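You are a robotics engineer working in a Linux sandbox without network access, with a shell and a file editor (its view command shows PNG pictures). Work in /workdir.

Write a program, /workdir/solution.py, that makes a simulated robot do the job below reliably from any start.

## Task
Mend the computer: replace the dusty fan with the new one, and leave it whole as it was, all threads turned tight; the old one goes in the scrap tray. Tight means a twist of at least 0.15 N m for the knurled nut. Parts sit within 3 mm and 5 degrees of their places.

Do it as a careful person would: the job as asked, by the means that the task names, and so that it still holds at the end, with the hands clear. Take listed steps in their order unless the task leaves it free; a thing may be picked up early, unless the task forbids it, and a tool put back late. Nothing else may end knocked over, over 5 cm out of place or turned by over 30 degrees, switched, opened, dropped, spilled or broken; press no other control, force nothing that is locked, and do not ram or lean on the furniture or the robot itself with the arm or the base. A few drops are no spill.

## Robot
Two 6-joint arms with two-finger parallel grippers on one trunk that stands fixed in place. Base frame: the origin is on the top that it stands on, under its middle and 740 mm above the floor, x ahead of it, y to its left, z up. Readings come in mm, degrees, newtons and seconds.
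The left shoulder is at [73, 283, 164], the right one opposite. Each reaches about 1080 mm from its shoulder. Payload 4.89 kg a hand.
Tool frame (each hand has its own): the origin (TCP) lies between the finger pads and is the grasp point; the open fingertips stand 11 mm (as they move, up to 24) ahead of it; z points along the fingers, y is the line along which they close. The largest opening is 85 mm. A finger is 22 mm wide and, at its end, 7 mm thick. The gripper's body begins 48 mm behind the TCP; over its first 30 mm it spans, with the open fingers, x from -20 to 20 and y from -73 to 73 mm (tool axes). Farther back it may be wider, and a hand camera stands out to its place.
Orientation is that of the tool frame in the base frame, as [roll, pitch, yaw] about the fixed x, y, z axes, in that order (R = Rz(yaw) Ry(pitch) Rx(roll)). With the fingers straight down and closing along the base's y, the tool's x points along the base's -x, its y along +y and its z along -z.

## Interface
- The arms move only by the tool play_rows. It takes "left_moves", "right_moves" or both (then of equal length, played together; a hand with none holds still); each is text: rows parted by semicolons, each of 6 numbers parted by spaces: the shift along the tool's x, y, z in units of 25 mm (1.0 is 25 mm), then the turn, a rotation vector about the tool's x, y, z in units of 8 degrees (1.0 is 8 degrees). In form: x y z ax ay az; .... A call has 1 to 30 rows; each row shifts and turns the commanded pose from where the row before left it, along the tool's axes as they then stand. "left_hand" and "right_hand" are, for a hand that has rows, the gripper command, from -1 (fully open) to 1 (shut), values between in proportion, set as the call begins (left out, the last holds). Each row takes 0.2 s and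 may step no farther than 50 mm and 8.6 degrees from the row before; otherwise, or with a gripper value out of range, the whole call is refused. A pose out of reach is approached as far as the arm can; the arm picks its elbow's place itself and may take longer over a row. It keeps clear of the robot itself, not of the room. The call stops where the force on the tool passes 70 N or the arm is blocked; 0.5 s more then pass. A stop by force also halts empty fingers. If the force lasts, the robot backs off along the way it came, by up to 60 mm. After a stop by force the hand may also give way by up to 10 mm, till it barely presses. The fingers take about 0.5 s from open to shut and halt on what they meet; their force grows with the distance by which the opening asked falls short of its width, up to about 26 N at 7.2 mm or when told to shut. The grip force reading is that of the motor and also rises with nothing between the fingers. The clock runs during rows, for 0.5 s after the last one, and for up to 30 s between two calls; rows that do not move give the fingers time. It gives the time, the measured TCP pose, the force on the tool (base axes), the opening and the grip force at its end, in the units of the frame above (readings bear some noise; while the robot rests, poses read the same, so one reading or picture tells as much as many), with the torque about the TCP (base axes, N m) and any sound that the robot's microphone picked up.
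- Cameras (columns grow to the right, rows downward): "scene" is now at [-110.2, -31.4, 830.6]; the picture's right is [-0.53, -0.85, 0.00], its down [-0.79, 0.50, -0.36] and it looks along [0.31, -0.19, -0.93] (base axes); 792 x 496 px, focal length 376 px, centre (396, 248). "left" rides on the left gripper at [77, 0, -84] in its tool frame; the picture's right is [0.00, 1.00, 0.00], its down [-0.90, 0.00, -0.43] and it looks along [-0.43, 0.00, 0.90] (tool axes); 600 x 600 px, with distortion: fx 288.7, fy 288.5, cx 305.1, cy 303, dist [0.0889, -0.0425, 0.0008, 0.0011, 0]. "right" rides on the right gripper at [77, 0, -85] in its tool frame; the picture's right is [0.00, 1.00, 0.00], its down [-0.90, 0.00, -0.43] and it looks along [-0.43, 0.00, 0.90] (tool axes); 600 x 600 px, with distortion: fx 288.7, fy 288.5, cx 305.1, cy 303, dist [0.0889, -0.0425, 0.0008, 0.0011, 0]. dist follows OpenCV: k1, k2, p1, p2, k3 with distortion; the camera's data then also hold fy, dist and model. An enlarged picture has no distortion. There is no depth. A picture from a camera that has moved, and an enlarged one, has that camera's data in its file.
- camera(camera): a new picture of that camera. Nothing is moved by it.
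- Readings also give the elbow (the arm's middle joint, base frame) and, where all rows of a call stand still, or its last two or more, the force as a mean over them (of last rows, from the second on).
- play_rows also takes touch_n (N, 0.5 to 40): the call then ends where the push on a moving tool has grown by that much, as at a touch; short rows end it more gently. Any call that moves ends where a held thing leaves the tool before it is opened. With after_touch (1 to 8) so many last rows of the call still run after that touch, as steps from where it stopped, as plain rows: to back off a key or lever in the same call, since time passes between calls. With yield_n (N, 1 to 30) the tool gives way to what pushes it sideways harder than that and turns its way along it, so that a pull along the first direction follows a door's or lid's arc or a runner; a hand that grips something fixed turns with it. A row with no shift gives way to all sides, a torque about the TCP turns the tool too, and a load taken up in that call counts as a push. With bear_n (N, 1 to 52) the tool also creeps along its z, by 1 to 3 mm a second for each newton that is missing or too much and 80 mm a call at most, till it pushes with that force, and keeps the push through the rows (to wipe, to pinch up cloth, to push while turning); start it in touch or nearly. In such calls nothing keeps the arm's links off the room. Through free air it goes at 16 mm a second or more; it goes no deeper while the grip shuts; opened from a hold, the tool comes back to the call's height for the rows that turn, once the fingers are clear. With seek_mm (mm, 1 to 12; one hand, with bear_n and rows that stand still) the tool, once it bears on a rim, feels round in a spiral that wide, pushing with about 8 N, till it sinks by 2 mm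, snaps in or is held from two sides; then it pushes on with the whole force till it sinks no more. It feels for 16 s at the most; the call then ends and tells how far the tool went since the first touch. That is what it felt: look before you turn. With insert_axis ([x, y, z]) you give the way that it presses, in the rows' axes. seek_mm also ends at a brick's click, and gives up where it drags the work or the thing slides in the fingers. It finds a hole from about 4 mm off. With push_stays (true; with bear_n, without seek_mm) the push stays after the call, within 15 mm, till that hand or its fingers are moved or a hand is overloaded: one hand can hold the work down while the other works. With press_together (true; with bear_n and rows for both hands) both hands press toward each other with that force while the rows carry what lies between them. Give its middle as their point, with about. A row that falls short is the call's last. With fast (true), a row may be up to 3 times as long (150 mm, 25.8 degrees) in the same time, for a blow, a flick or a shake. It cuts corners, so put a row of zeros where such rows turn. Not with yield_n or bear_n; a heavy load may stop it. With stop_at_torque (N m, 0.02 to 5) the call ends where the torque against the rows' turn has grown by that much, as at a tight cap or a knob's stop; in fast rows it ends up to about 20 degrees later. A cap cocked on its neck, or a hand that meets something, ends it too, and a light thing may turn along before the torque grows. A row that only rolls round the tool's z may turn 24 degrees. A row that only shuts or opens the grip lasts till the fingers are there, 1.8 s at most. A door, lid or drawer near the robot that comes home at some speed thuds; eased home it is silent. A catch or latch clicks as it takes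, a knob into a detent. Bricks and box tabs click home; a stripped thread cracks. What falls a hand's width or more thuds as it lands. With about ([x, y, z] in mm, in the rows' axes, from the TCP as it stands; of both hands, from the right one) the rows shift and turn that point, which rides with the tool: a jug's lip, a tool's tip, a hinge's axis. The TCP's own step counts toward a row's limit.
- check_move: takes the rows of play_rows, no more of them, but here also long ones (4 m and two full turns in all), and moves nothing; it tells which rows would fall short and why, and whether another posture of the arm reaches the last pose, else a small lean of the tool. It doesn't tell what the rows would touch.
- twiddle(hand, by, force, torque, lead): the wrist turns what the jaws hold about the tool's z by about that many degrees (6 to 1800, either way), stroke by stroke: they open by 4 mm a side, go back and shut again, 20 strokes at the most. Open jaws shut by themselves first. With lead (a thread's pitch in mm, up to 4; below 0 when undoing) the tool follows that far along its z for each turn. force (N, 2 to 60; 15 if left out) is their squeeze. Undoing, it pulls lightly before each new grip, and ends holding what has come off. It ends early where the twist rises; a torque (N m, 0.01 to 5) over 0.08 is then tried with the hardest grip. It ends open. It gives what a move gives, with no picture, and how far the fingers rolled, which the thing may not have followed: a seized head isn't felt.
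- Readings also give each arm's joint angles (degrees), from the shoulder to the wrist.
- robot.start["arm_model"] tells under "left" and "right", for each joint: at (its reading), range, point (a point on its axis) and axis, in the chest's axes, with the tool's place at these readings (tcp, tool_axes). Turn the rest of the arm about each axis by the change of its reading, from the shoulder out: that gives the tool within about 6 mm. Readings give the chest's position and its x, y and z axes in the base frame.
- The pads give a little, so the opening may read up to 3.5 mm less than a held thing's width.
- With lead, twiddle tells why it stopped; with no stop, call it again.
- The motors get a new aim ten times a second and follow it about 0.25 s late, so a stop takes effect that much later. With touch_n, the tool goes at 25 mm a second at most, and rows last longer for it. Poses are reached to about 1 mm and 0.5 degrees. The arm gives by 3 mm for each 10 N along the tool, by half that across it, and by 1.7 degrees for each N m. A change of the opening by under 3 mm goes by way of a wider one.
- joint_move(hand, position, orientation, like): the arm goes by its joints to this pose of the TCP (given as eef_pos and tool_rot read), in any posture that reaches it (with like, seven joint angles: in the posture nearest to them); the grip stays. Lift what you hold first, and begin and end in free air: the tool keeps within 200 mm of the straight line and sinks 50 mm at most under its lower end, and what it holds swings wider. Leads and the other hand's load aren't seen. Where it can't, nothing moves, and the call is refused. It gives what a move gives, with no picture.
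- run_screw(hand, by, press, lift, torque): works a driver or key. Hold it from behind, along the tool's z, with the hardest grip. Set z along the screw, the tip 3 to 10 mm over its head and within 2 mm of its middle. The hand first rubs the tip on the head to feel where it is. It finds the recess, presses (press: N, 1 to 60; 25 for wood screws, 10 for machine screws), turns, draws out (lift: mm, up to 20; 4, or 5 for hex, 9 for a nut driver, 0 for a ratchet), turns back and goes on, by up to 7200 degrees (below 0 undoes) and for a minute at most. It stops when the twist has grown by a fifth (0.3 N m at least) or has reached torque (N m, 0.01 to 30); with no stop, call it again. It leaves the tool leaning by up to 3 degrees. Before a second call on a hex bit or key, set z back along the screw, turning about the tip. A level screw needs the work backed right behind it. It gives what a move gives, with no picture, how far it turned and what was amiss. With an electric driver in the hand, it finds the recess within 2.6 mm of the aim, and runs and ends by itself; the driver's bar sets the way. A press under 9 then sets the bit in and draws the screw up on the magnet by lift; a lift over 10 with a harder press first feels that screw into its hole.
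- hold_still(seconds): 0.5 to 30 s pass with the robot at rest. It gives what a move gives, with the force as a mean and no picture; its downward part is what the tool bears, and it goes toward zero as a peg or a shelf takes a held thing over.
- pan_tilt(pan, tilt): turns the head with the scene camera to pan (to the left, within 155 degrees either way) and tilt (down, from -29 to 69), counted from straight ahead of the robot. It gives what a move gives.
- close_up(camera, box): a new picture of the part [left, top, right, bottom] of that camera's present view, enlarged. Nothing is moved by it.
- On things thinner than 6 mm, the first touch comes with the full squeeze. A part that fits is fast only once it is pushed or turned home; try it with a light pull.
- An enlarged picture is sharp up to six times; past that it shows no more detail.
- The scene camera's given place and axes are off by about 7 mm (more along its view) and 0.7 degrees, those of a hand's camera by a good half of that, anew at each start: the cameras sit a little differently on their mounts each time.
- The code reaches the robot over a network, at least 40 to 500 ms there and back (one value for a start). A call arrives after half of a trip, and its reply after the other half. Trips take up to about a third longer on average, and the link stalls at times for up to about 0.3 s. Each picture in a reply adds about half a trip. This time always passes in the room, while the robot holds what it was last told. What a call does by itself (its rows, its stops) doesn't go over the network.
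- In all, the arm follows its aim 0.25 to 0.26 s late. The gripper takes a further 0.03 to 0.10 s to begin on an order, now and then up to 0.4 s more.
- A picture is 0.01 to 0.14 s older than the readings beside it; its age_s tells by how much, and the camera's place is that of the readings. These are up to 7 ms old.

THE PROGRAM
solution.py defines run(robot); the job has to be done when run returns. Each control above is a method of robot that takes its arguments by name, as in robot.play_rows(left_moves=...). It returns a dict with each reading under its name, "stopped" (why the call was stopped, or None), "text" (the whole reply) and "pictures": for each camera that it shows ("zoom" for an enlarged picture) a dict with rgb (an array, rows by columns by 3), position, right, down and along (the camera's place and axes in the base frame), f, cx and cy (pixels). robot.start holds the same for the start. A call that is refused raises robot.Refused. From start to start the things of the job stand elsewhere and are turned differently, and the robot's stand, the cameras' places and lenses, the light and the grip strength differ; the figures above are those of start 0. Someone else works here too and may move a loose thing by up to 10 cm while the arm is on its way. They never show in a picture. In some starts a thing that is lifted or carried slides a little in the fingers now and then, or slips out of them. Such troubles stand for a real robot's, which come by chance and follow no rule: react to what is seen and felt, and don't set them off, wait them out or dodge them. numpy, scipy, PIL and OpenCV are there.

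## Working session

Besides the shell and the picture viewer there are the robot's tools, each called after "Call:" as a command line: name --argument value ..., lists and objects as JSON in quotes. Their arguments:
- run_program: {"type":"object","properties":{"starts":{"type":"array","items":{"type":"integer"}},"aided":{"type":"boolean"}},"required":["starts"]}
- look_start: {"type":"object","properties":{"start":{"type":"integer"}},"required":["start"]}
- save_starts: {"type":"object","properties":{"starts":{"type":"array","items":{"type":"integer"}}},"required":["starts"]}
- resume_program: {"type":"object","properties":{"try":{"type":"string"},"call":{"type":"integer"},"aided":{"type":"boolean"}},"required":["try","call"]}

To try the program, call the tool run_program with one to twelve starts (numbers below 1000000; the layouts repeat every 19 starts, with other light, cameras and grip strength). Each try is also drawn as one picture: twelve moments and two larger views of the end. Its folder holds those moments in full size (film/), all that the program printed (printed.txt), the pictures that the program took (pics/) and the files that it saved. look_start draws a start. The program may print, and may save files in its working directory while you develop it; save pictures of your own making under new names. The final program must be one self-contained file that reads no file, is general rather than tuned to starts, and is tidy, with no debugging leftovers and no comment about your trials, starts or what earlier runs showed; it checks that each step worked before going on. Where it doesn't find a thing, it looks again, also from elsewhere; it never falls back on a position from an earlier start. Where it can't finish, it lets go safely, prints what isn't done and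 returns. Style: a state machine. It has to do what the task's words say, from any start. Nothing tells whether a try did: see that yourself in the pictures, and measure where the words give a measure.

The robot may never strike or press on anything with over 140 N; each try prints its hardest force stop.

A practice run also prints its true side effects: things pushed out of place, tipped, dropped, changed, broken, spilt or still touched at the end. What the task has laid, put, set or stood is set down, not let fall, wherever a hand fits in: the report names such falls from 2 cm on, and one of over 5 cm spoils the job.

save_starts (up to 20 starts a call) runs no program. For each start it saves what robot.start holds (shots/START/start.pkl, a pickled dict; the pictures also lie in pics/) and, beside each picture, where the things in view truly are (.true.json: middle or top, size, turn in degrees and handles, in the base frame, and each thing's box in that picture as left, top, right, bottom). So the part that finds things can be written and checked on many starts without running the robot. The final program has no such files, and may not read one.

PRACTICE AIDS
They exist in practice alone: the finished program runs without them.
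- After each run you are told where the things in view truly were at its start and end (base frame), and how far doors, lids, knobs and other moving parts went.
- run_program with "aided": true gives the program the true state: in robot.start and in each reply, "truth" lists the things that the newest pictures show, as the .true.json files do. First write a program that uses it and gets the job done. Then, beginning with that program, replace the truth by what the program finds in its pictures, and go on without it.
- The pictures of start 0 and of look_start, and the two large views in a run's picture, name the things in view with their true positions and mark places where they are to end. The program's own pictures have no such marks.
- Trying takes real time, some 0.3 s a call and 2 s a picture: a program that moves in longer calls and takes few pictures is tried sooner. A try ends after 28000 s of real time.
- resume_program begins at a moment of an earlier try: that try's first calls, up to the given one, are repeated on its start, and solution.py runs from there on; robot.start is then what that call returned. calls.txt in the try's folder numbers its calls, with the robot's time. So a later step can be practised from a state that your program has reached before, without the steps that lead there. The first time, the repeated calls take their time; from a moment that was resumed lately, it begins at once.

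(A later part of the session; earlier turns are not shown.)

View /tmp/m0.png

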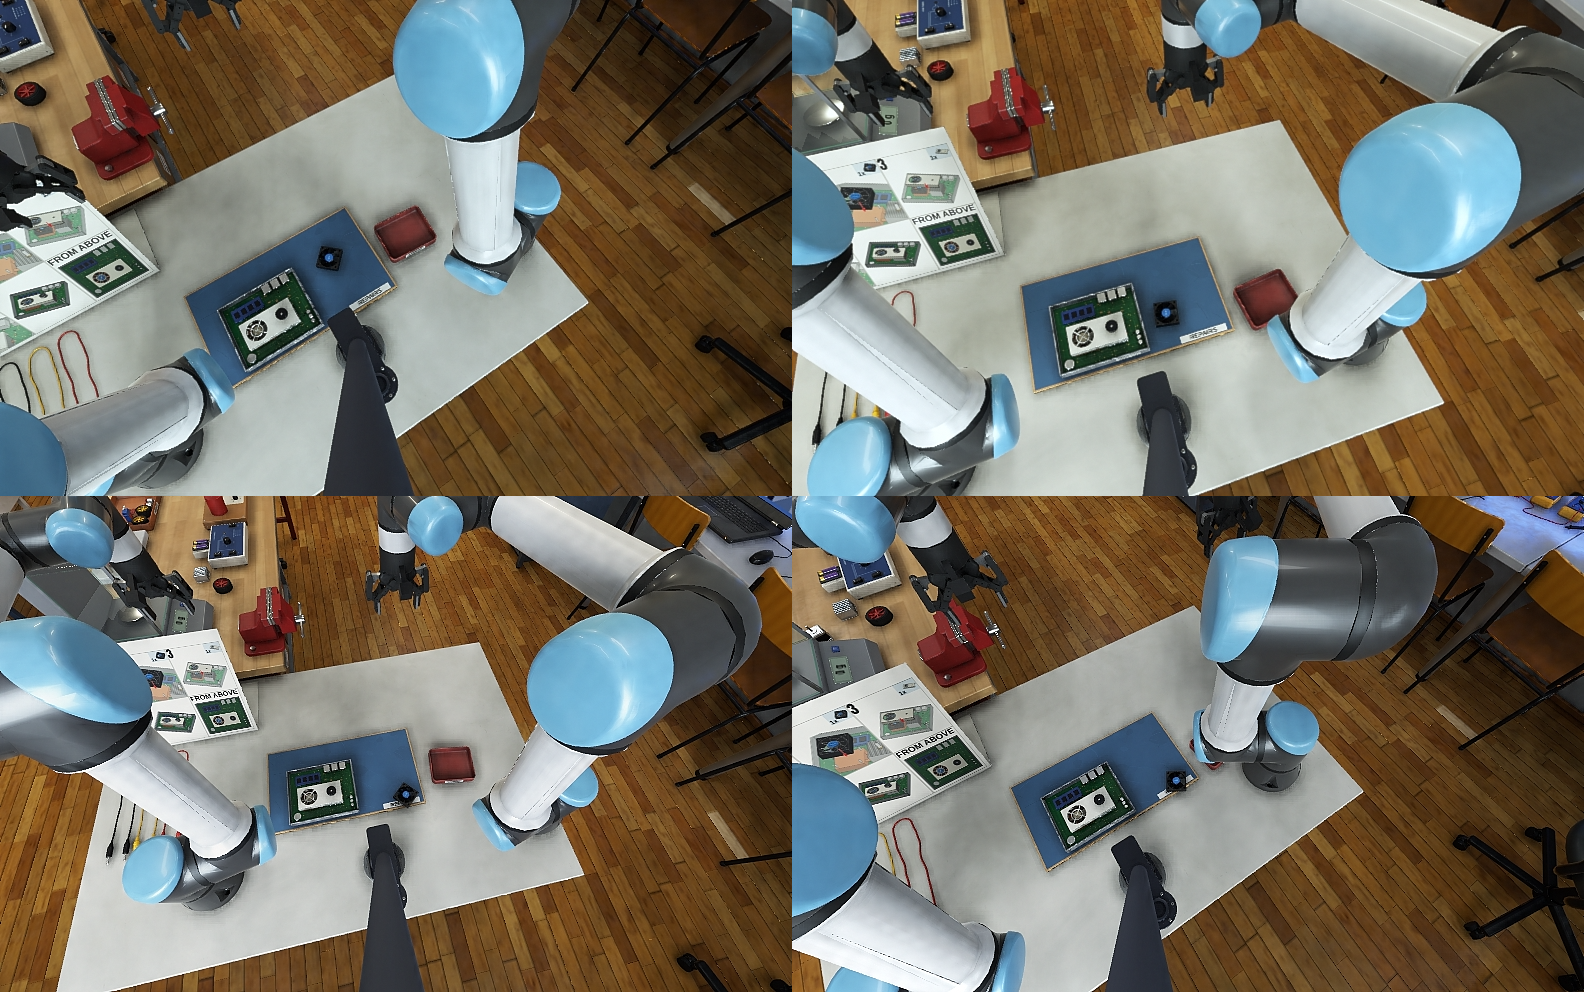

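View /tmp/m1.png

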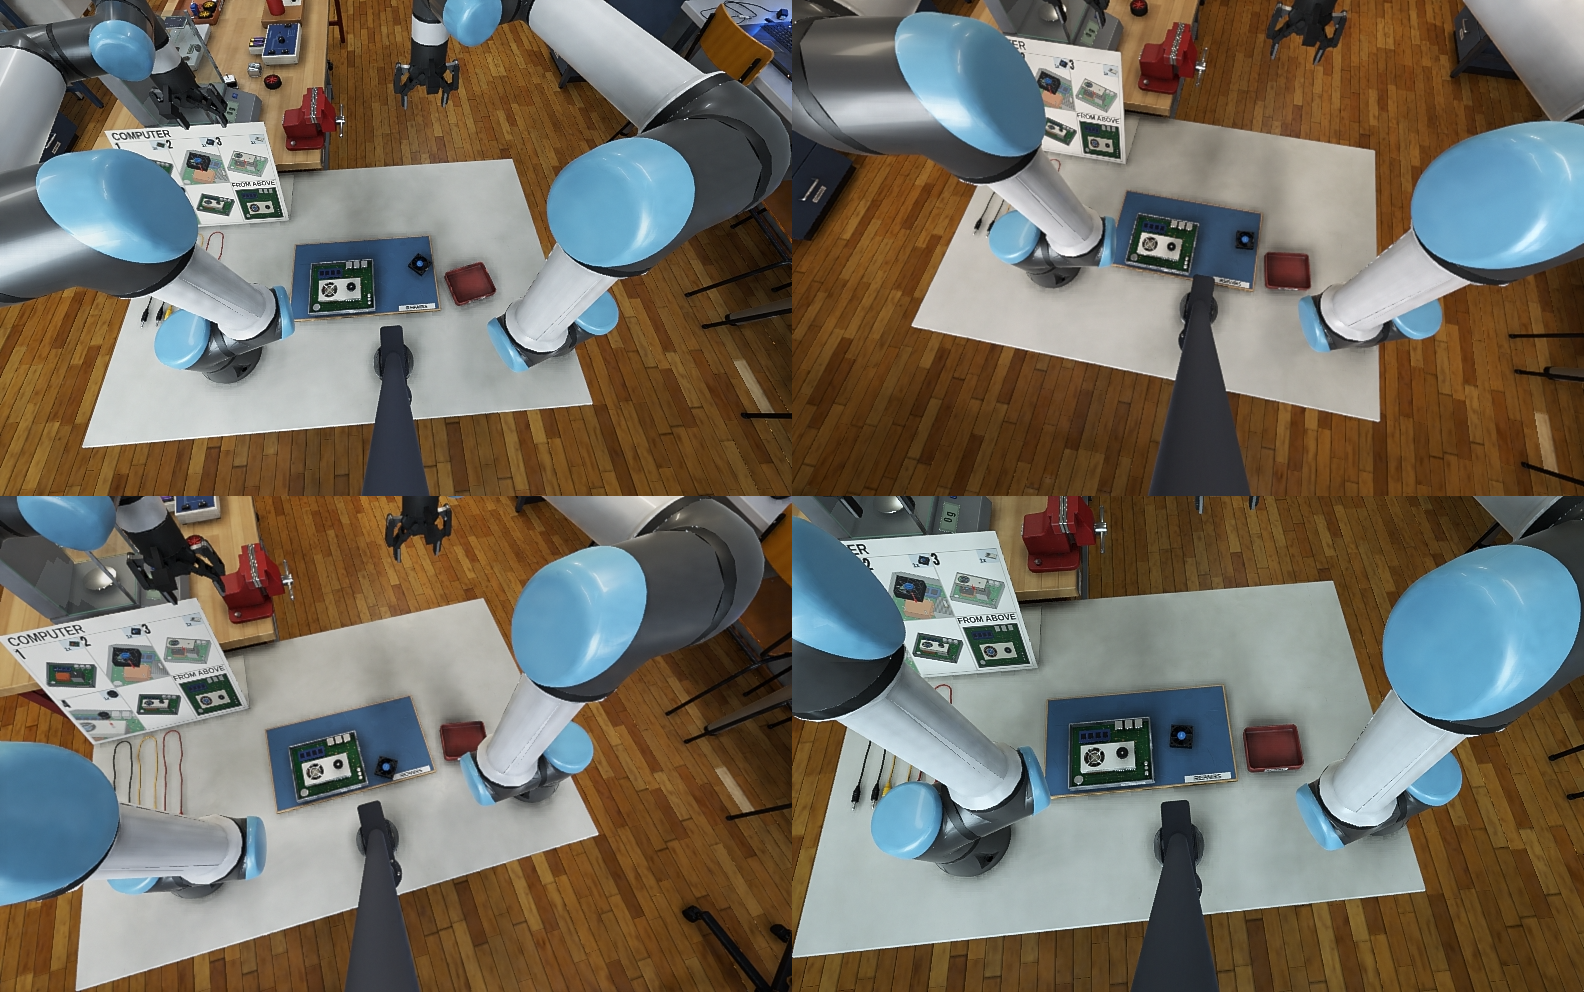

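View /tmp/m2.png

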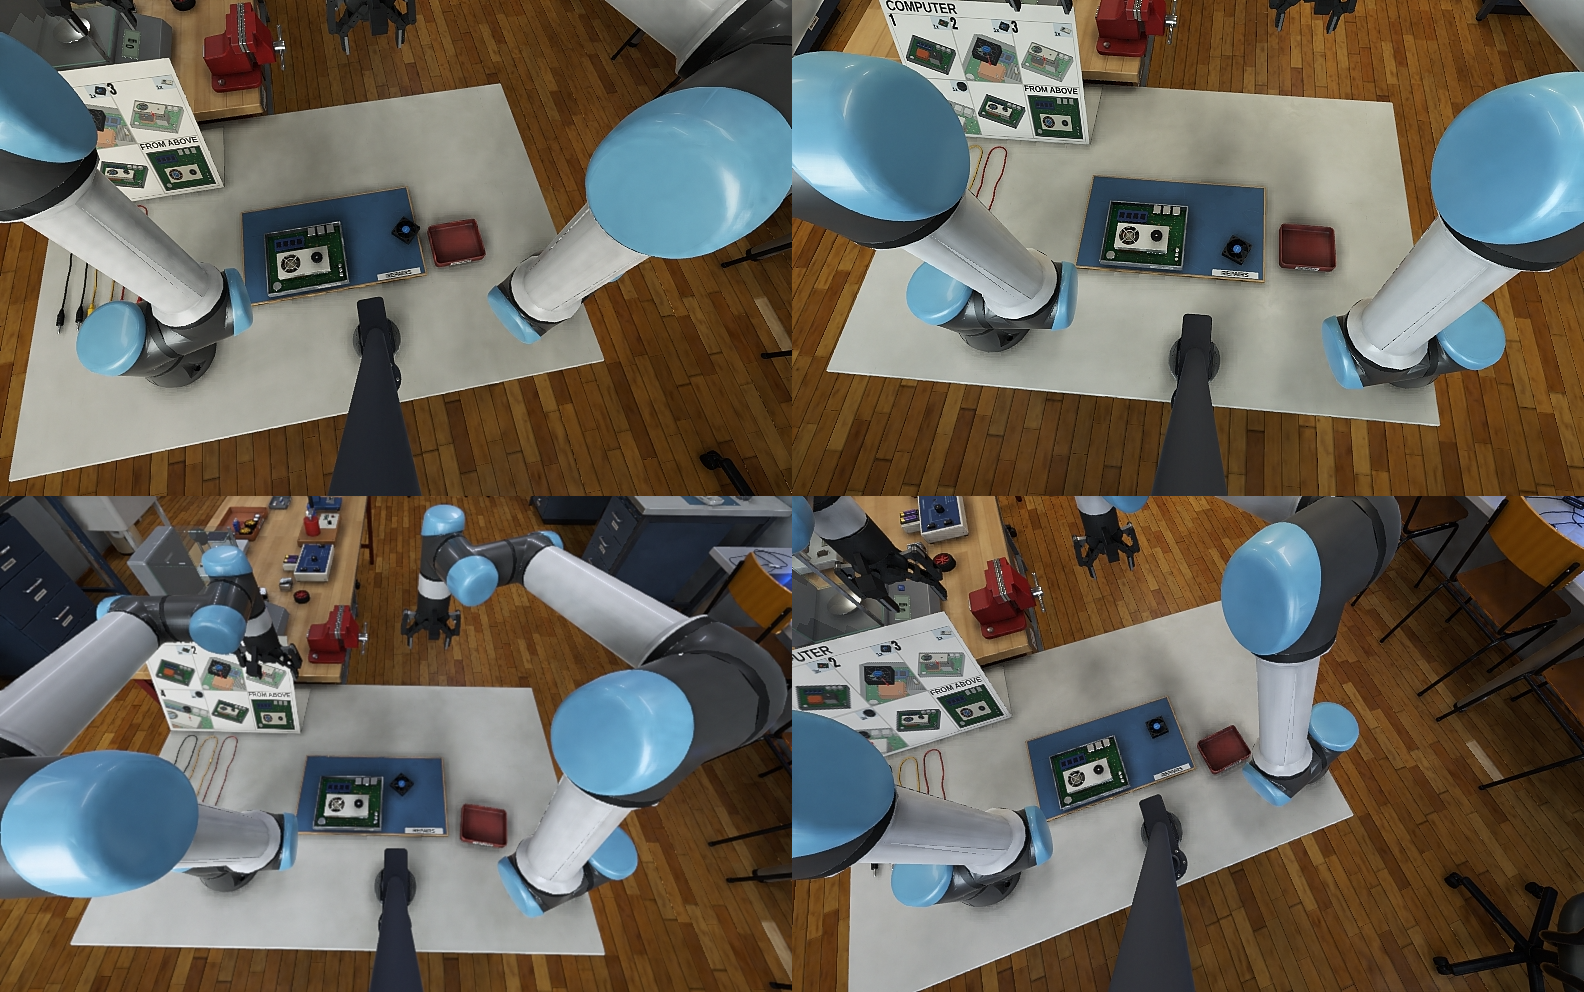

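View /tmp/m3.png

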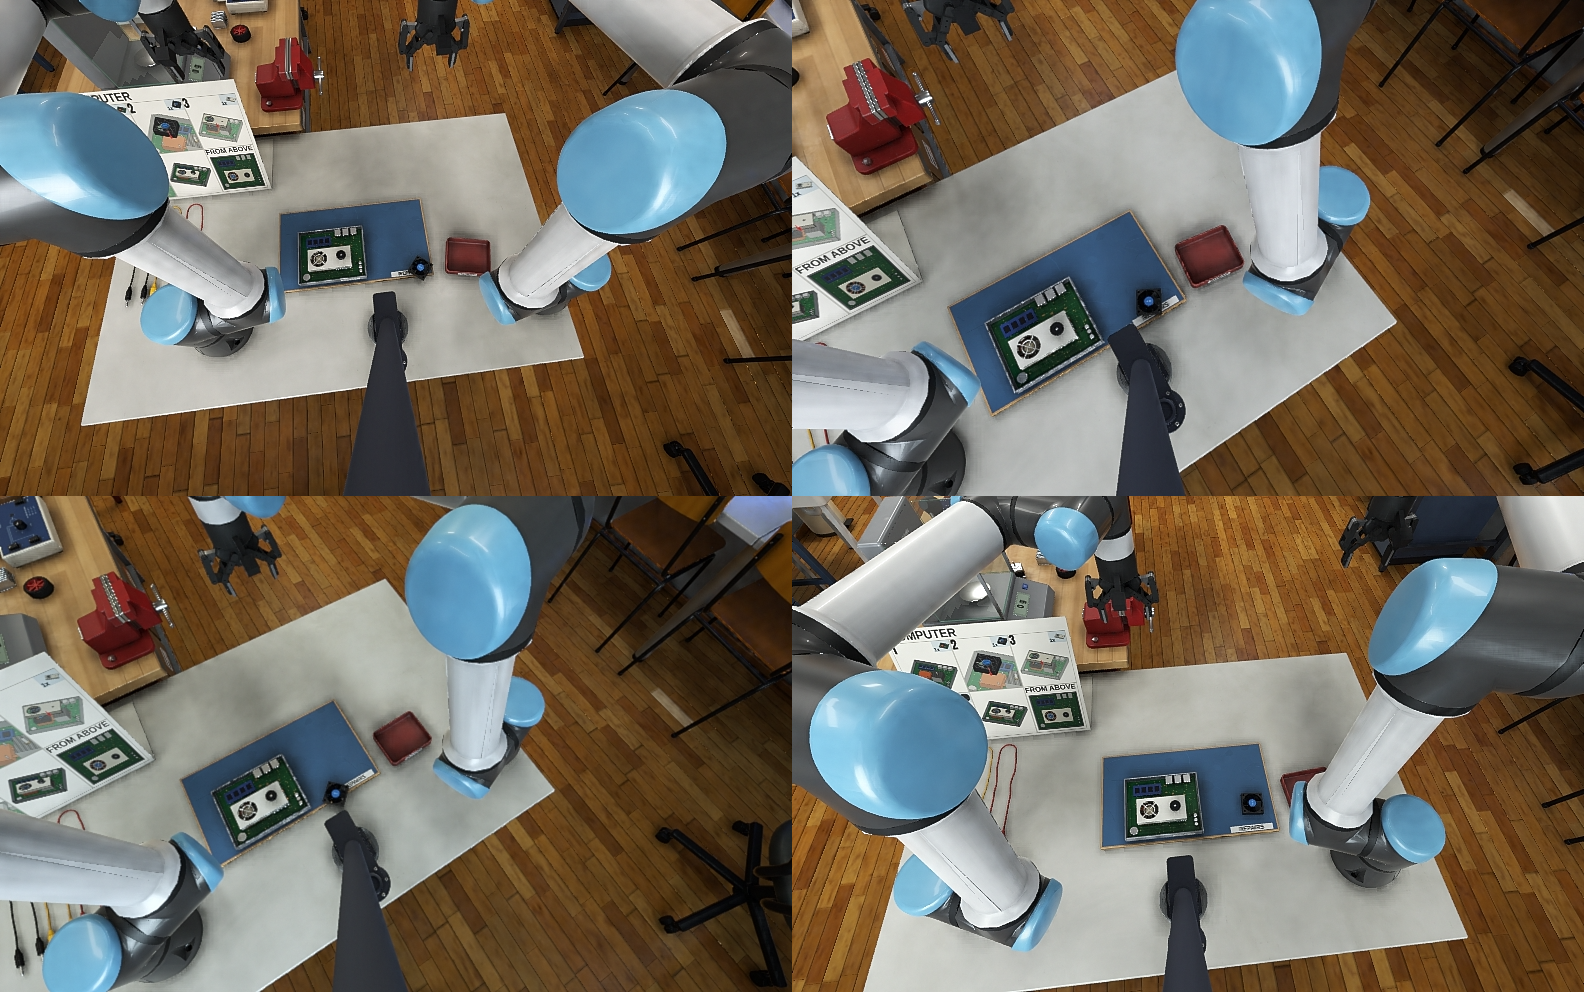

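View /tmp/m4.png

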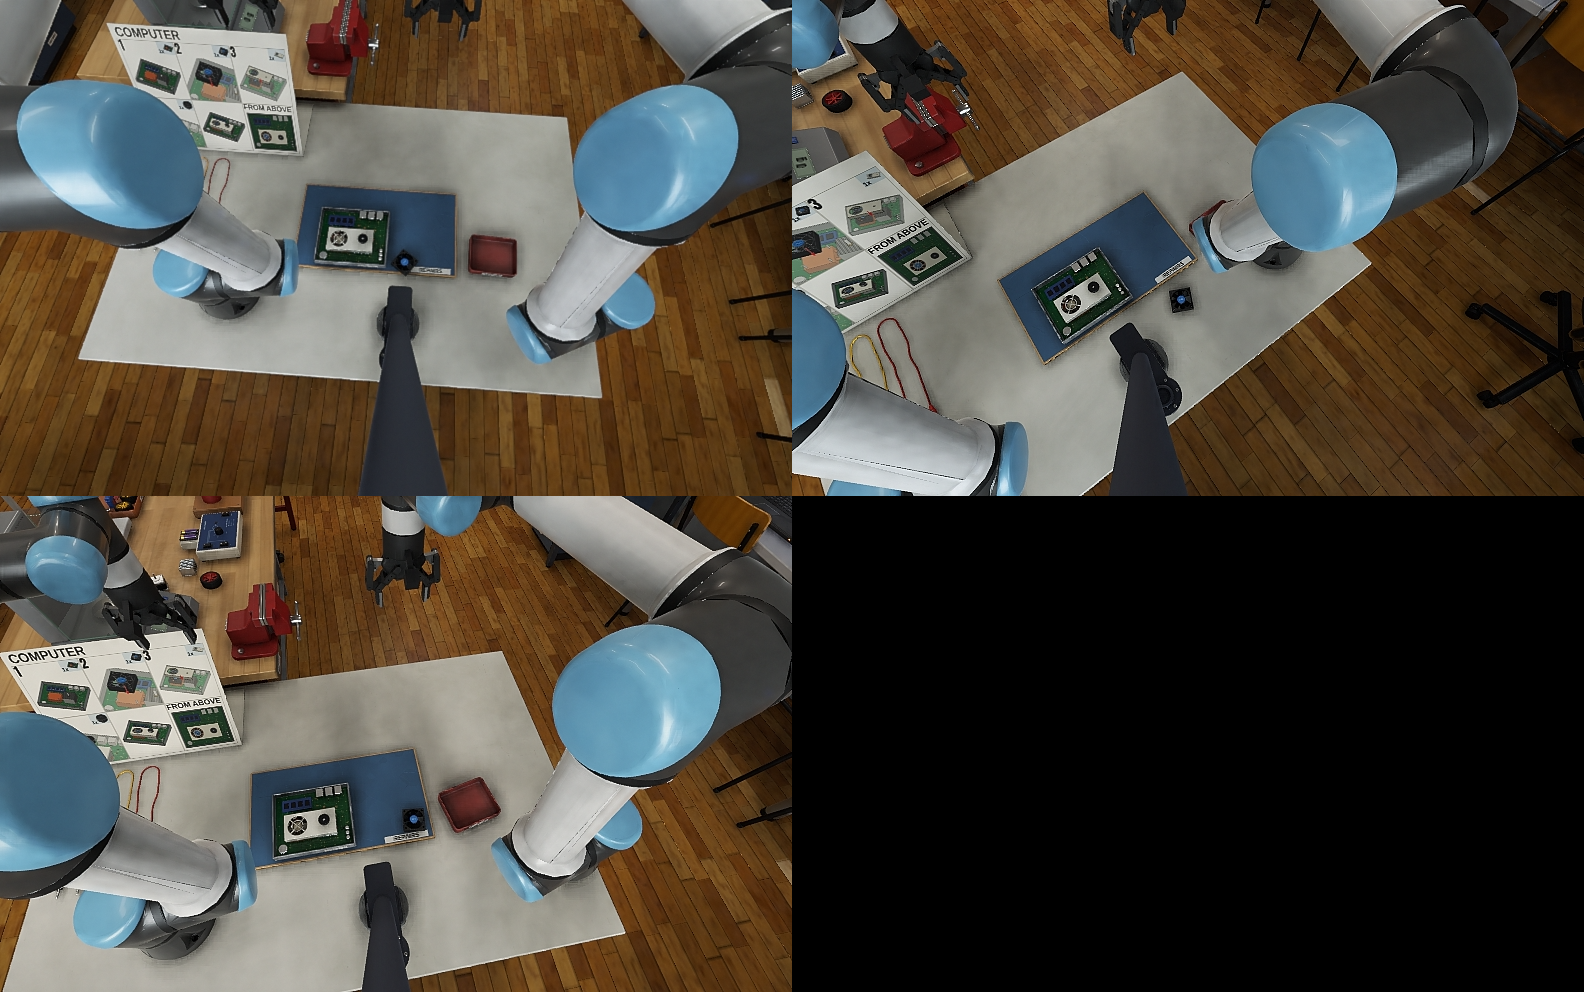

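```bash
cd /workdir; python3 -c "
import pickle,json,numpy as np
for i in range(19):
    T={}
    for c in ['scene','left','right']:
        for t in json.load(open(f'shots/{i}/pics/000_{c}.true.json'))['things']: T[t['name']]=t
    print('---',i)
    main=['class computer','air duct','knurled nut','dusty fan','fan','scrap tray','repair board','computer leaflet']
    for n in main:
        t=T.get(n)
        if t: print('  ',n,t.get('centre',t.get('top')),t.get('size'),t.get('yaw'))
    print('   others:',[(n,T[n].get('centre')) for n in T if n not in main])
"
```

```text
--- 0
   class computer [164.0, 130.0, 37.0] [180.0, 150.0, 54.0] -90.0
   air duct [146.0, 132.0, 46.0] [113.0, 57.0, 14.0] -90.0
   knurled nut [146.0, 100.0, 60.0] [25.0, 25.0, 14.0] -90.0
   dusty fan [146.0, 160.0, 43.0] [50.0, 50.0, 15.0] -90.0
   fan [217.0, -42.0, 18.0] [50.0, 50.0, 15.0] -42.0
   scrap tray [176.0, -221.0, 4.0] [110.0, 90.0] -94.0
   repair board [199.0, 70.0, 5.0] [420.0, 240.0, 10.0] -90.0
   computer leaflet [506.0, 515.0, 133.0] [420.0, 193.0, 265.0] -90.0
   others: [('vice jaw', [740.0, 199.0, 130.0]), ('vice screw bar', [740.0, 125.0, 106.0]), ('red patch lead', [270.0, 530.0, 2.0]), ('yellow patch lead', [270.0, 594.0, 2.0])]
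--- 1
   air duct [196.0, 82.0, 46.0] [113.0, 57.0, 14.0] -90.0
   knurled nut [196.0, 50.0, 60.0] [25.0, 25.0, 14.0] -90.0
   dusty fan [196.0, 110.0, 43.0] [50.0, 50.0, 15.0] -90.0
   fan [204.0, -62.0, 18.0] [50.0, 50.0, 15.0] -9.0
   scrap tray [171.0, -279.0, 13.0] [120.0, 100.0, 26.0] -83.0
   repair board [249.0, 20.0, 5.0] [420.0, 240.0, 10.0] -90.0
   computer leaflet [556.0, 465.0, 133.0] [420.0, 193.0, 265.0] -90.0
   others: [('vice jaw', [790.0, 149.0, 130.0]), ('lab balance tare button', [930.0, 451.0, 121.0]), ('balance pan', [870.0, 571.0, 153.0]), ('vice screw bar', [790.0, 75.0, 106.0]), ('lab balance side door', [972.0, 570.0, 252.0])]
--- 2
   air duct [196.0, 132.0, 46.0] [113.0, 57.0, 14.0] -90.0
   knurled nut [196.0, 100.0, 60.0] [25.0, 25.0, 14.0] -90.0
   dusty fan [196.0, 160.0, 43.0] [50.0, 50.0, 15.0] -90.0
   fan [158.0, -90.0, 18.0] [50.0, 50.0, 15.0] 132.0
   scrap tray [219.0, -237.0, 4.0] [110.0, 90.0] -97.0
   computer leaflet [556.0, 515.0, 133.0] [420.0, 193.0, 265.0] -90.0
   others: [('vice jaw', [790.0, 199.0, 130.0]), ('balance pan', [870.0, 621.0, 153.0]), ('lab balance tare button', [930.0, 501.0, 121.0]), ('vice screw bar', [790.0, 125.0, 106.0]), ('lab balance side door', [972.0, 620.0, 252.0])]
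--- 3
   air duct [196.0, 32.0, 46.0] [113.0, 57.0, 14.0] -90.0
   knurled nut [196.0, 0.0, 60.0] [25.0, 25.0, 14.0] -90.0
   dusty fan [196.0, 60.0, 43.0] [50.0, 50.0, 15.0] -90.0
   fan [151.0, -183.0, 18.0] [50.0, 50.0, 15.0] 59.0
   others: [('vice jaw', [790.0, 99.0, 130.0]), ('vice screw bar', [790.0, 25.0, 106.0])]
--- 4
   air duct [196.0, 132.0, 46.0] [113.0, 57.0, 14.0] -90.0
   knurled nut [196.0, 100.0, 60.0] [25.0, 25.0, 14.0] -90.0
   dusty fan [196.0, 160.0, 43.0] [50.0, 50.0, 15.0] -90.0
   fan [267.0, -96.0, 18.0] [50.0, 50.0, 15.0] -133.0
   scrap tray [198.0, -232.0, 4.0] [110.0, 90.0] -76.0
   computer leaflet [556.0, 515.0, 133.0] [420.0, 193.0, 265.0] -90.0
   others: [('vice jaw', [790.0, 200.0, 130.0]), ('balance pan', [870.0, 622.0, 153.0]), ('red patch lead', [320.0, 530.0, 2.0]), ('vice screw bar', [790.0, 125.0, 106.0]), ('lab balance tare button', [930.0, 501.0, 121.0]), ('yellow patch lead', [320.0, 594.0, 2.0])]
--- 5
   air duct [146.0, 132.0, 46.0] [113.0, 57.0, 14.0] -90.0
   knurled nut [146.0, 100.0, 60.0] [25.0, 25.0, 14.0] -90.0
   dusty fan [146.0, 160.0, 43.0] [50.0, 50.0, 15.0] -90.0
   fan [219.0, -97.0, 18.0] [50.0, 50.0, 15.0] 5.0
   scrap tray [151.0, -223.0, 4.0] [110.0, 90.0] -83.0
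   computer leaflet [506.0, 515.0, 133.0] [420.0, 193.0, 265.0] -90.0
   others: [('vice jaw', [740.0, 200.0, 130.0]), ('vice screw bar', [740.0, 125.0, 106.0]), ('balance pan', [820.0, 622.0, 153.0]), ('lab balance tare button', [880.0, 501.0, 121.0]), ('lab balance side door', [921.0, 620.0, 252.0])]
--- 6
   air duct [196.0, 82.0, 46.0] [113.0, 57.0, 14.0] -90.0
   knurled nut [196.0, 50.0, 60.0] [25.0, 25.0, 14.0] -90.0
   dusty fan [196.0, 110.0, 43.0] [50.0, 50.0, 15.0] -90.0
   fan [171.0, -65.0, 18.0] [50.0, 50.0, 15.0] 149.0
   scrap tray [190.0, -287.0, 4.0] [110.0, 90.0] -100.0
   computer leaflet [544.0, 474.0, 133.0] [420.0, 193.0, 265.0] -90.0
   others: [('vice jaw', [790.0, 149.0, 130.0]), ('vice screw bar', [790.0, 75.0, 106.0])]
--- 7
   air duct [196.0, 132.0, 46.0] [113.0, 57.0, 14.0] -90.0
   knurled nut [196.0, 100.0, 60.0] [25.0, 25.0, 14.0] -90.0
   dusty fan [196.0, 160.0, 43.0] [50.0, 50.0, 15.0] -90.0
   fan [240.0, -27.0, 18.0] [50.0, 50.0, 15.0] -9.0
   scrap tray [194.0, -225.0, 4.0] [110.0, 90.0] -91.0
   computer leaflet [556.0, 515.0, 133.0] [420.0, 193.0, 265.0] -90.0
   others: [('balance pan', [870.0, 622.0, 153.0]), ('vice jaw', [790.0, 200.0, 130.0]), ('lab balance tare button', [930.0, 501.0, 121.0]), ('lab balance side door', [971.0, 620.0, 252.0]), ('vice screw bar', [790.0, 125.0, 106.0]), ('red patch lead', [320.0, 530.0, 2.0])]
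--- 8
   air duct [196.0, 132.0, 46.0] [113.0, 57.0, 14.0] -90.0
   knurled nut [196.0, 100.0, 60.0] [25.0, 25.0, 14.0] -90.0
   dusty fan [196.0, 160.0, 43.0] [50.0, 50.0, 15.0] -90.0
   fan [244.0, -111.0, 18.0] [50.0, 50.0, 15.0] 135.0
   scrap tray [193.0, -222.0, 4.0] [110.0, 90.0] -90.0
   repair board [249.0, 70.0, 5.0] [420.0, 240.0, 10.0] -90.0
   computer leaflet [547.0, 530.0, 133.0] [420.0, 193.0, 265.0] -90.0
   others: [('vice jaw', [790.0, 200.0, 130.0]), ('balance pan', [870.0, 622.0, 153.0]), ('lab balance tare button', [930.0, 501.0, 121.0]), ('vice screw bar', [790.0, 125.0, 106.0]), ('lab balance side door', [971.0, 620.0, 252.0])]
--- 9
   air duct [246.0, 132.0, 46.0] [113.0, 57.0, 14.0] -90.0
   knurled nut [246.0, 100.0, 60.0] [25.0, 25.0, 14.0] -90.0
   dusty fan [246.0, 160.0, 43.0] [50.0, 50.0, 15.0] -90.0
   fan [246.0, -76.0, 18.0] [50.0, 50.0, 15.0] 154.0
   scrap tray [266.0, -231.0, 13.0] [120.0, 100.0, 26.0] -90.0
   computer leaflet [606.0, 515.0, 133.0] [420.0, 193.0, 265.0] -90.0
   others: [('vice jaw', [840.0, 199.0, 130.0]), ('vice screw bar', [840.0, 124.0, 106.0]), ('red patch lead', [370.0, 530.0, 2.0])]
--- 10
   class computer [214.0, 130.0, 37.0] [180.0, 150.0, 54.0] -90.0
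   air duct [196.0, 132.0, 46.0] [113.0, 57.0, 14.0] -90.0
   knurled nut [196.0, 100.0, 60.0] [25.0, 25.0, 14.0] -90.0
   dusty fan [196.0, 160.0, 43.0] [50.0, 50.0, 15.0] -90.0
   fan [273.0, -14.0, 18.0] [50.0, 50.0, 15.0] -41.0
   scrap tray [159.0, -236.0, 4.0] [110.0, 90.0] -98.0
   repair board [249.0, 70.0, 5.0] [420.0, 240.0, 10.0] -90.0
   computer leaflet [549.0, 523.0, 133.0] [420.0, 193.0, 265.0] -91.0
   others: [('vice screw bar', [790.0, 125.0, 106.0]), ('red patch lead', [320.0, 530.0, 2.0]), ('vice jaw', [790.0, 199.0, 130.0]), ('yellow patch lead', [320.0, 594.0, 2.0])]
--- 11
   air duct [196.0, 132.0, 46.0] [113.0, 57.0, 14.0] -90.0
   knurled nut [196.0, 100.0, 60.0] [25.0, 25.0, 14.0] -90.0
   dusty fan [196.0, 160.0, 43.0] [50.0, 50.0, 15.0] -90.0
   fan [278.0, -78.0, 18.0] [50.0, 50.0, 15.0] -85.0
   scrap tray [152.0, -229.0, 4.0] [110.0, 90.0] -83.0
   computer leaflet [556.0, 515.0, 133.0] [420.0, 193.0, 265.0] -90.0
   others: [('vice screw bar', [790.0, 125.0, 106.0]), ('vice jaw', [790.0, 199.0, 130.0])]
--- 12
   air duct [196.0, 132.0, 46.0] [113.0, 57.0, 14.0] -90.0
   knurled nut [196.0, 100.0, 60.0] [25.0, 25.0, 14.0] -90.0
   dusty fan [196.0, 160.0, 43.0] [50.0, 50.0, 15.0] -90.0
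   fan [149.0, -105.0, 18.0] [50.0, 50.0, 15.0] -129.0
   scrap tray [165.0, -240.0, 4.0] [110.0, 90.0] -102.0
   computer leaflet [556.0, 515.0, 133.0] [420.0, 193.0, 265.0] -90.0
   others: [('vice jaw', [790.0, 199.0, 130.0]), ('vice screw bar', [790.0, 125.0, 106.0]), ('lab balance tare button', [930.0, 501.0, 121.0]), ('balance pan', [870.0, 621.0, 153.0]), ('red patch lead', [320.0, 530.0, 2.0])]
--- 13
   air duct [146.0, 132.0, 46.0] [113.0, 57.0, 14.0] -90.0
   knurled nut [146.0, 100.0, 60.0] [25.0, 25.0, 14.0] -90.0
   dusty fan [146.0, 160.0, 43.0] [50.0, 50.0, 15.0] -90.0
   fan [113.0, -72.0, 18.0] [50.0, 50.0, 15.0] 62.0
   scrap tray [134.0, -227.0, 4.0] [110.0, 90.0] -97.0
   computer leaflet [499.0, 515.0, 133.0] [420.0, 193.0, 265.0] -91.0
   others: [('balance pan', [820.0, 622.0, 153.0]), ('vice screw bar', [740.0, 125.0, 106.0]), ('lab balance side door', [921.0, 620.0, 252.0]), ('vice jaw', [740.0, 200.0, 130.0]), ('lab balance tare button', [880.0, 501.0, 121.0])]
--- 14
   air duct [196.0, 132.0, 46.0] [113.0, 57.0, 14.0] -90.0
   knurled nut [196.0, 100.0, 60.0] [25.0, 25.0, 14.0] -90.0
   dusty fan [196.0, 160.0, 43.0] [50.0, 50.0, 15.0] -90.0
   fan [137.0, -23.0, 18.0] [50.0, 50.0, 15.0] -135.0
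   scrap tray [177.0, -232.0, 4.0] [110.0, 90.0] -87.0
   repair board [249.0, 70.0, 5.0] [420.0, 240.0, 10.0] -90.0
   computer leaflet [546.0, 525.0, 133.0] [420.0, 193.0, 265.0] -90.0
   others: [('balance pan', [870.0, 621.0, 153.0]), ('vice screw bar', [790.0, 125.0, 106.0]), ('lab balance tare button', [930.0, 501.0, 121.0]), ('vice jaw', [790.0, 199.0, 130.0]), ('lab balance side door', [972.0, 620.0, 252.0])]
--- 15
   class computer [214.0, 30.0, 37.0] [180.0, 150.0, 54.0] -90.0
   air duct [196.0, 32.0, 46.0] [113.0, 57.0, 14.0] -90.0
   knurled nut [196.0, 0.0, 60.0] [25.0, 25.0, 14.0] -90.0
   dusty fan [196.0, 60.0, 43.0] [50.0, 50.0, 15.0] -90.0
   fan [198.0, -185.0, 18.0] [50.0, 50.0, 15.0] -5.0
   repair board [249.0, -30.0, 5.0] [420.0, 240.0, 10.0] -90.0
   computer leaflet [554.0, 424.0, 133.0] [420.0, 193.0, 265.0] -90.0
   others: [('vice jaw', [790.0, 99.0, 130.0]), ('vice screw bar', [790.0, 25.0, 106.0])]
--- 16
   air duct [196.0, 132.0, 46.0] [113.0, 57.0, 14.0] -90.0
   knurled nut [196.0, 100.0, 60.0] [25.0, 25.0, 14.0] -90.0
   dusty fan [196.0, 160.0, 43.0] [50.0, 50.0, 15.0] -90.0
   fan [156.0, -7.0, 18.0] [50.0, 50.0, 15.0] 144.0
   scrap tray [192.0, -232.0, 4.0] [110.0, 90.0] -93.0
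   computer leaflet [556.0, 515.0, 133.0] [420.0, 193.0, 265.0] -90.0
   others: [('vice screw bar', [790.0, 125.0, 106.0]), ('vice jaw', [790.0, 199.0, 130.0]), ('red patch lead', [320.0, 530.0, 2.0])]
--- 17
   air duct [196.0, 32.0, 46.0] [113.0, 57.0, 14.0] -90.0
   knurled nut [196.0, 0.0, 60.0] [25.0, 25.0, 14.0] -90.0
   dusty fan [196.0, 60.0, 43.0] [50.0, 50.0, 15.0] -90.0
   fan [70.0, -147.0, 8.0] [50.0, 50.0, 15.0] 64.0
   scrap tray [165.0, -330.0, 13.0] [120.0, 100.0, 26.0] -87.0
   computer leaflet [556.0, 415.0, 133.0] [420.0, 193.0, 265.0] -90.0
   others: [('vice jaw', [790.0, 100.0, 130.0]), ('vice screw bar', [790.0, 25.0, 106.0])]
--- 18
   air duct [196.0, 132.0, 46.0] [113.0, 57.0, 14.0] -90.0
   knurled nut [196.0, 100.0, 60.0] [25.0, 25.0, 14.0] -90.0
   dusty fan [196.0, 160.0, 43.0] [50.0, 50.0, 15.0] -90.0
   fan [175.0, -98.0, 18.0] [50.0, 50.0, 15.0] -97.0
   scrap tray [191.0, -234.0, 4.0] [110.0, 90.0] -77.0
   computer leaflet [556.0, 515.0, 133.0] [420.0, 193.0, 265.0] -90.0
   others: [('vice jaw', [790.0, 200.0, 130.0]), ('vice screw bar', [790.0, 125.0, 106.0]), ('red patch lead', [320.0, 530.0, 2.0]), ('yellow patch lead', [320.0, 594.0, 2.0]), ('balance pan', [870.0, 622.0, 153.0])]
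```

```bash
mkdir -p /workdir/dev && cd /workdir && cat > dev/base.py <<'EOF'
import numpy as np, cv2, time
from scipy.spatial.transform import Rotation as Rot

def down(yaw, pitch=0.0):
    """tool pointing down; yaw = heading of tool x (camera side)"""
    return (Rot.from_euler('z', yaw, degrees=True)*Rot.from_euler('x',180,degrees=True)*Rot.from_euler('y',pitch,degrees=True)).as_matrix()

class Arm:
    def __init__(s, robot, side):
        s.r=robot; s.side=side; s.last=robot.start
        s.sync(robot.start)
    def sync(s,rep):
        s.last=rep
        s.p=np.array(rep[s.side+'_eef_pos'],float)
        s.R=Rot.from_euler('xyz',rep[s.side+'_tool_rot'],degrees=True).as_matrix()
    def rows(s,p,R,step=40,turn=8):
        p=np.array(p,float)
        rv=Rot.from_matrix(s.R.T@R).as_rotvec(degrees=True)
        n=int(max(1,np.ceil(np.linalg.norm(p-s.p)/step),np.ceil(np.linalg.norm(rv)/turn)))
        out=[];Rc=s.R
        for i in range(n):
            d=Rc.T@(p-s.p)/n
            out.append(list(d/25)+list(rv/n/8))
            Rc=Rc@Rot.from_rotvec(rv/n,degrees=True).as_matrix()
        return out
    def play(s,rows,hand=None,**kw):
        for i in range(0,len(rows),30):
            a={s.side+'_moves':'; '.join(' '.join('%.5f'%v for v in r) for r in rows[i:i+30])}
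            if hand is not None: a[s.side+'_hand']=hand
            rep=s.r.play_rows(**a,**kw)
            s.sync(rep)
            if rep['stopped']: print('STOP',rep['stopped']); break
        return rep
    def go(s,p,R=None,hand=None,step=40,turn=8,**kw):
        if R is None: R=s.R
        rep=s.play(s.rows(p,R,step,turn),hand,**kw)
        print(s.side,'go',np.round(p,1),'->',s.p,rep[s.side+'_tool_rot'],'F',rep[s.side+'_ft_force'],'gap',rep[s.side+'_finger_gap'],'j',rep[s.side+'_joint angles'])
        return rep
EOF
cat dev/base.py > solution.py; cat >> solution.py <<'EOF'
def run(robot):
    L=Arm(robot,'left'); Rr=Arm(robot,'right')
    print([m for m in dir(robot) if not m.startswith('_')])
    r=L.go([330,330,380],down(180))
    print(r['text']); print(r.keys(), r['pictures'].keys())
    L.go([350,500,380],down(180,-10))
    robot.camera(camera='left')
    for b in ([50,50,300,300],[250,50,500,300],[50,200,300,450],[250,200,500,450]):
        robot.close_up(camera='left',box=b)
    L.go([300,300,380],down(180))
    L.go([200,130,200],down(0))
    robot.camera(camera='left')
    L.go([110,130,150],down(0))
    r=robot.camera(camera='left')
    print(r['text'])
    r=robot.close_up(camera='left',box=[150,50,450,350])
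    print(r['text'],{k:v for k,v in r['pictures']['zoom'].items() if k!='rgb'},r['pictures']['zoom']['rgb'].shape)
    robot.camera(camera='scene')
EOF
```

```text
(no output)
```

Call:
run_program --starts '[9]' --aided true

```text
start 9: the program ran to its end; ended at 11 s after 14 calls; force stops 0; side effects: none; picture: runs/002_start9/film.png
truly, at the start (base frame, mm): fan middle [246.0, -76.0, 18.0], turned 154.0 degrees; air duct middle [246.0, 132.0, 46.0], turned -90.0 degrees; knurled nut middle [246.0, 100.0, 60.0], turned -90.0 degrees; dusty fan middle [246.0, 160.0, 43.0], turned -90.0 degrees; scrap tray top [266.0, -231.0, 4.0], turned -90.0 degrees; computer leaflet middle [606.0, 515.0, 133.0], turned -90.0 degrees; vice jaw middle [840.0, 199.0, 130.0], slid to -0.0 (shut 0.0, open 80.0); vice screw bar middle [840.0, 124.0, 106.0], turned to 0.0 degrees (shut 0.0, open 200.0); red patch lead middle [370.0, 530.0, 2.0]; scrap tray middle [266.0, -231.0, 13.0], turned -90.0 degrees
truly, at the end (base frame, mm): fan middle [246.0, -76.0, 18.0], turned 154.0 degrees; air duct middle [246.0, 132.0, 46.0], turned -90.0 degrees; knurled nut middle [246.0, 100.0, 60.0], turned -90.0 degrees; dusty fan middle [246.0, 160.0, 43.0], turned -90.0 degrees; scrap tray top [266.0, -231.0, 4.0], turned -90.0 degrees; class computer middle [264.0, 130.0, 37.0], turned -90.0 degrees; repair board middle [299.0, 70.0, 5.0], turned -90.0 degrees; red banana plug middle [220.0, 510.0, 6.0], turned 94.0 degrees; vice screw bar middle [840.0, 124.0, 106.0], turned to 0.0 degrees (shut 0.0, open 200.0); scrap tray middle [266.0, -231.0, 13.0], turned -90.0 degrees; red banana plug middle [220.0, 550.0, 6.0], turned 117.0 degrees
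truly, parts that move: vice jaw slides from 0 (shut) to 80 (open) mm: -0 at the start, -0 to -0 on the way, -0 at the end; vice screw bar turns from 0 (shut) to 200 (open) degrees: 0 at the start, 0 to 0 on the way, 0 at the end
['Refused', 'start']
left go [330 330 380] -> [332.9 330.8 379.1] [-179.9, 0.2, 180.0] F [-0.1, -0.3, -0.4] gap 84.9 j [-9.8, -32.3, 0.0, 107.9, 75.8, 89.9, -9.8]
clock: 1.8
left_eef_pos: [332.9, 330.8, 379.1]
left_tool_rot: [-179.9, 0.2, 180.0]
left_ft_force: [-0.1, -0.3, -0.4]
left_ft_torque: [0.0, 0.02, 0.02]
left_finger_gap: 84.9
left_grip_force: 0.0
left_joint angles: [-9.8, -32.3, 0.0, 107.9, 75.8, 89.9, -9.8]
left_elbow: [-162.7, 375.7, 521.8]
right_eef_pos: [584.5, -157.6, 313.0]
right_tool_rot: [180.0, 0.0, 180.0]
right_ft_force: [0.2, 0.4, -0.3]
right_ft_torque: [-0.02, 0.01, 0.06]
right_finger_gap: 85.1
right_grip_force: 0.1
right_joint angles: [13.4, 10.8, 0.0, 83.0, 93.8, 89.9, 13.4]
right_elbow: [136.7, -393.8, 582.4]
left joints allow a turn about the tool's z of: [160.0, -180.0]
chest position: [0.2, 0.0, 163.9]
chest axes: [[1.0, 0.0001, 0.0], [-0.0001, 1.0, 0.0], [0.0, 0.0, 1.0]]
head pan, tilt: [5.1, 66.8]
dict_keys(['stopped', 'text', 'clock', 'left_eef_pos', 'left_tool_rot', 'left_ft_force', 'left_ft_torque', 'left_finger_gap', 'left_grip_force', 'left_joint angles', 'left_elbow', 'right_eef_pos', 'right_tool_rot', 'right_ft_force', 'right_ft_torque', 'right_finger_gap', 'right_grip_force', 'right_joint angles', 'right_elbow', "left joints allow a turn about the tool's z of", 'chest position', 'chest axes', 'head pan, tilt', 'truth', 'pictures']) dict_keys([])
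left go [350 500 380] -> [348.8 500.4 380.6] [-180.0, 9.7, 180.0] F [-0.4, -0.4, 0.2] gap 84.9 j [-48.9, -36.7, 0.0, 111.4, 81.2, 82.7, -48.5]
left go [300 300 380] -> [297.5 297.2 381.5] [179.4, 0.1, 180.0] F [0.4, 0.4, 0.2] gap 84.9 j [-2.2, -34.9, 0.0, 108.5, 73.6, 90.6, -2.2]
left go [200 130 200] -> [220.  165.1 237. ] [179.2, -0.2, -35.5] F [0.6, 0.6, -0.8] gap 84.9 j [30.7, -31.5, 0.0, 128.5, 97.1, 89.2, 175.2]
left go [110 130 150] -> [219.8 165.2 235.8] [179.1, -0.2, -35.6] F [0.2, 0.2, 0.7] gap 84.9 j [30.6, -31.5, 0.0, 128.6, 97.3, 89.1, 175.1]
taken
2.04 times; it has an f, cx and cy of its own {'position': array([283.6, 120.3, 321.5]), 'right': array([-0.5816, -0.8133,  0.017 ]), 'down': array([-0.7312,  0.5319,  0.4272]), 'along': array([-0.3564,  0.2361, -0.904 ]), 'f': 590.3, 'cx': 310.3, 'cy': 500.9, 'age_s': 0.041} (600, 600, 3)
```

```bash
cd /workdir; ls -R runs | head -70; cat runs/002_start9/calls.txt | cut -c1-200
```

```text
runs:
002_start9

runs/002_start9:
calls.txt
film
film.png
pics
printed.txt
solution.py

runs/002_start9/film:
00_0s.png
01_0s.png
02_6s.png
03_6s.png
04_6s.png
05_11s.png
06_11s.png
07_11s.png
08_11s.png
09_11s.png
10_11s.png
11_11s.png

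runs/002_start9/pics:
000_left.json
000_left.png
000_right.json
000_right.png
000_scene.json
000_scene.png
003_left.json
003_left.png
004_zoom.json
004_zoom.png
005_zoom.json
005_zoom.png
006_zoom.json
006_zoom.png
007_zoom.json
007_zoom.png
011_left.json
011_left.png
014_left.json
014_left.png
015_zoom.json
015_zoom.png
016_scene.json
016_scene.png
1 1.8 s play_rows
2 3.4 s play_rows
3 3.4 s camera
4 3.5 s close_up
5 3.6 s close_up
6 3.7 s close_up
7 3.8 s close_up
8 5.6 s play_rows
9 10.0 s play_rows
10 10.0 s camera
11 10.8 s play_rows
12 10.9 s camera
13 11.0 s close_up
14 11.1 s camera
```

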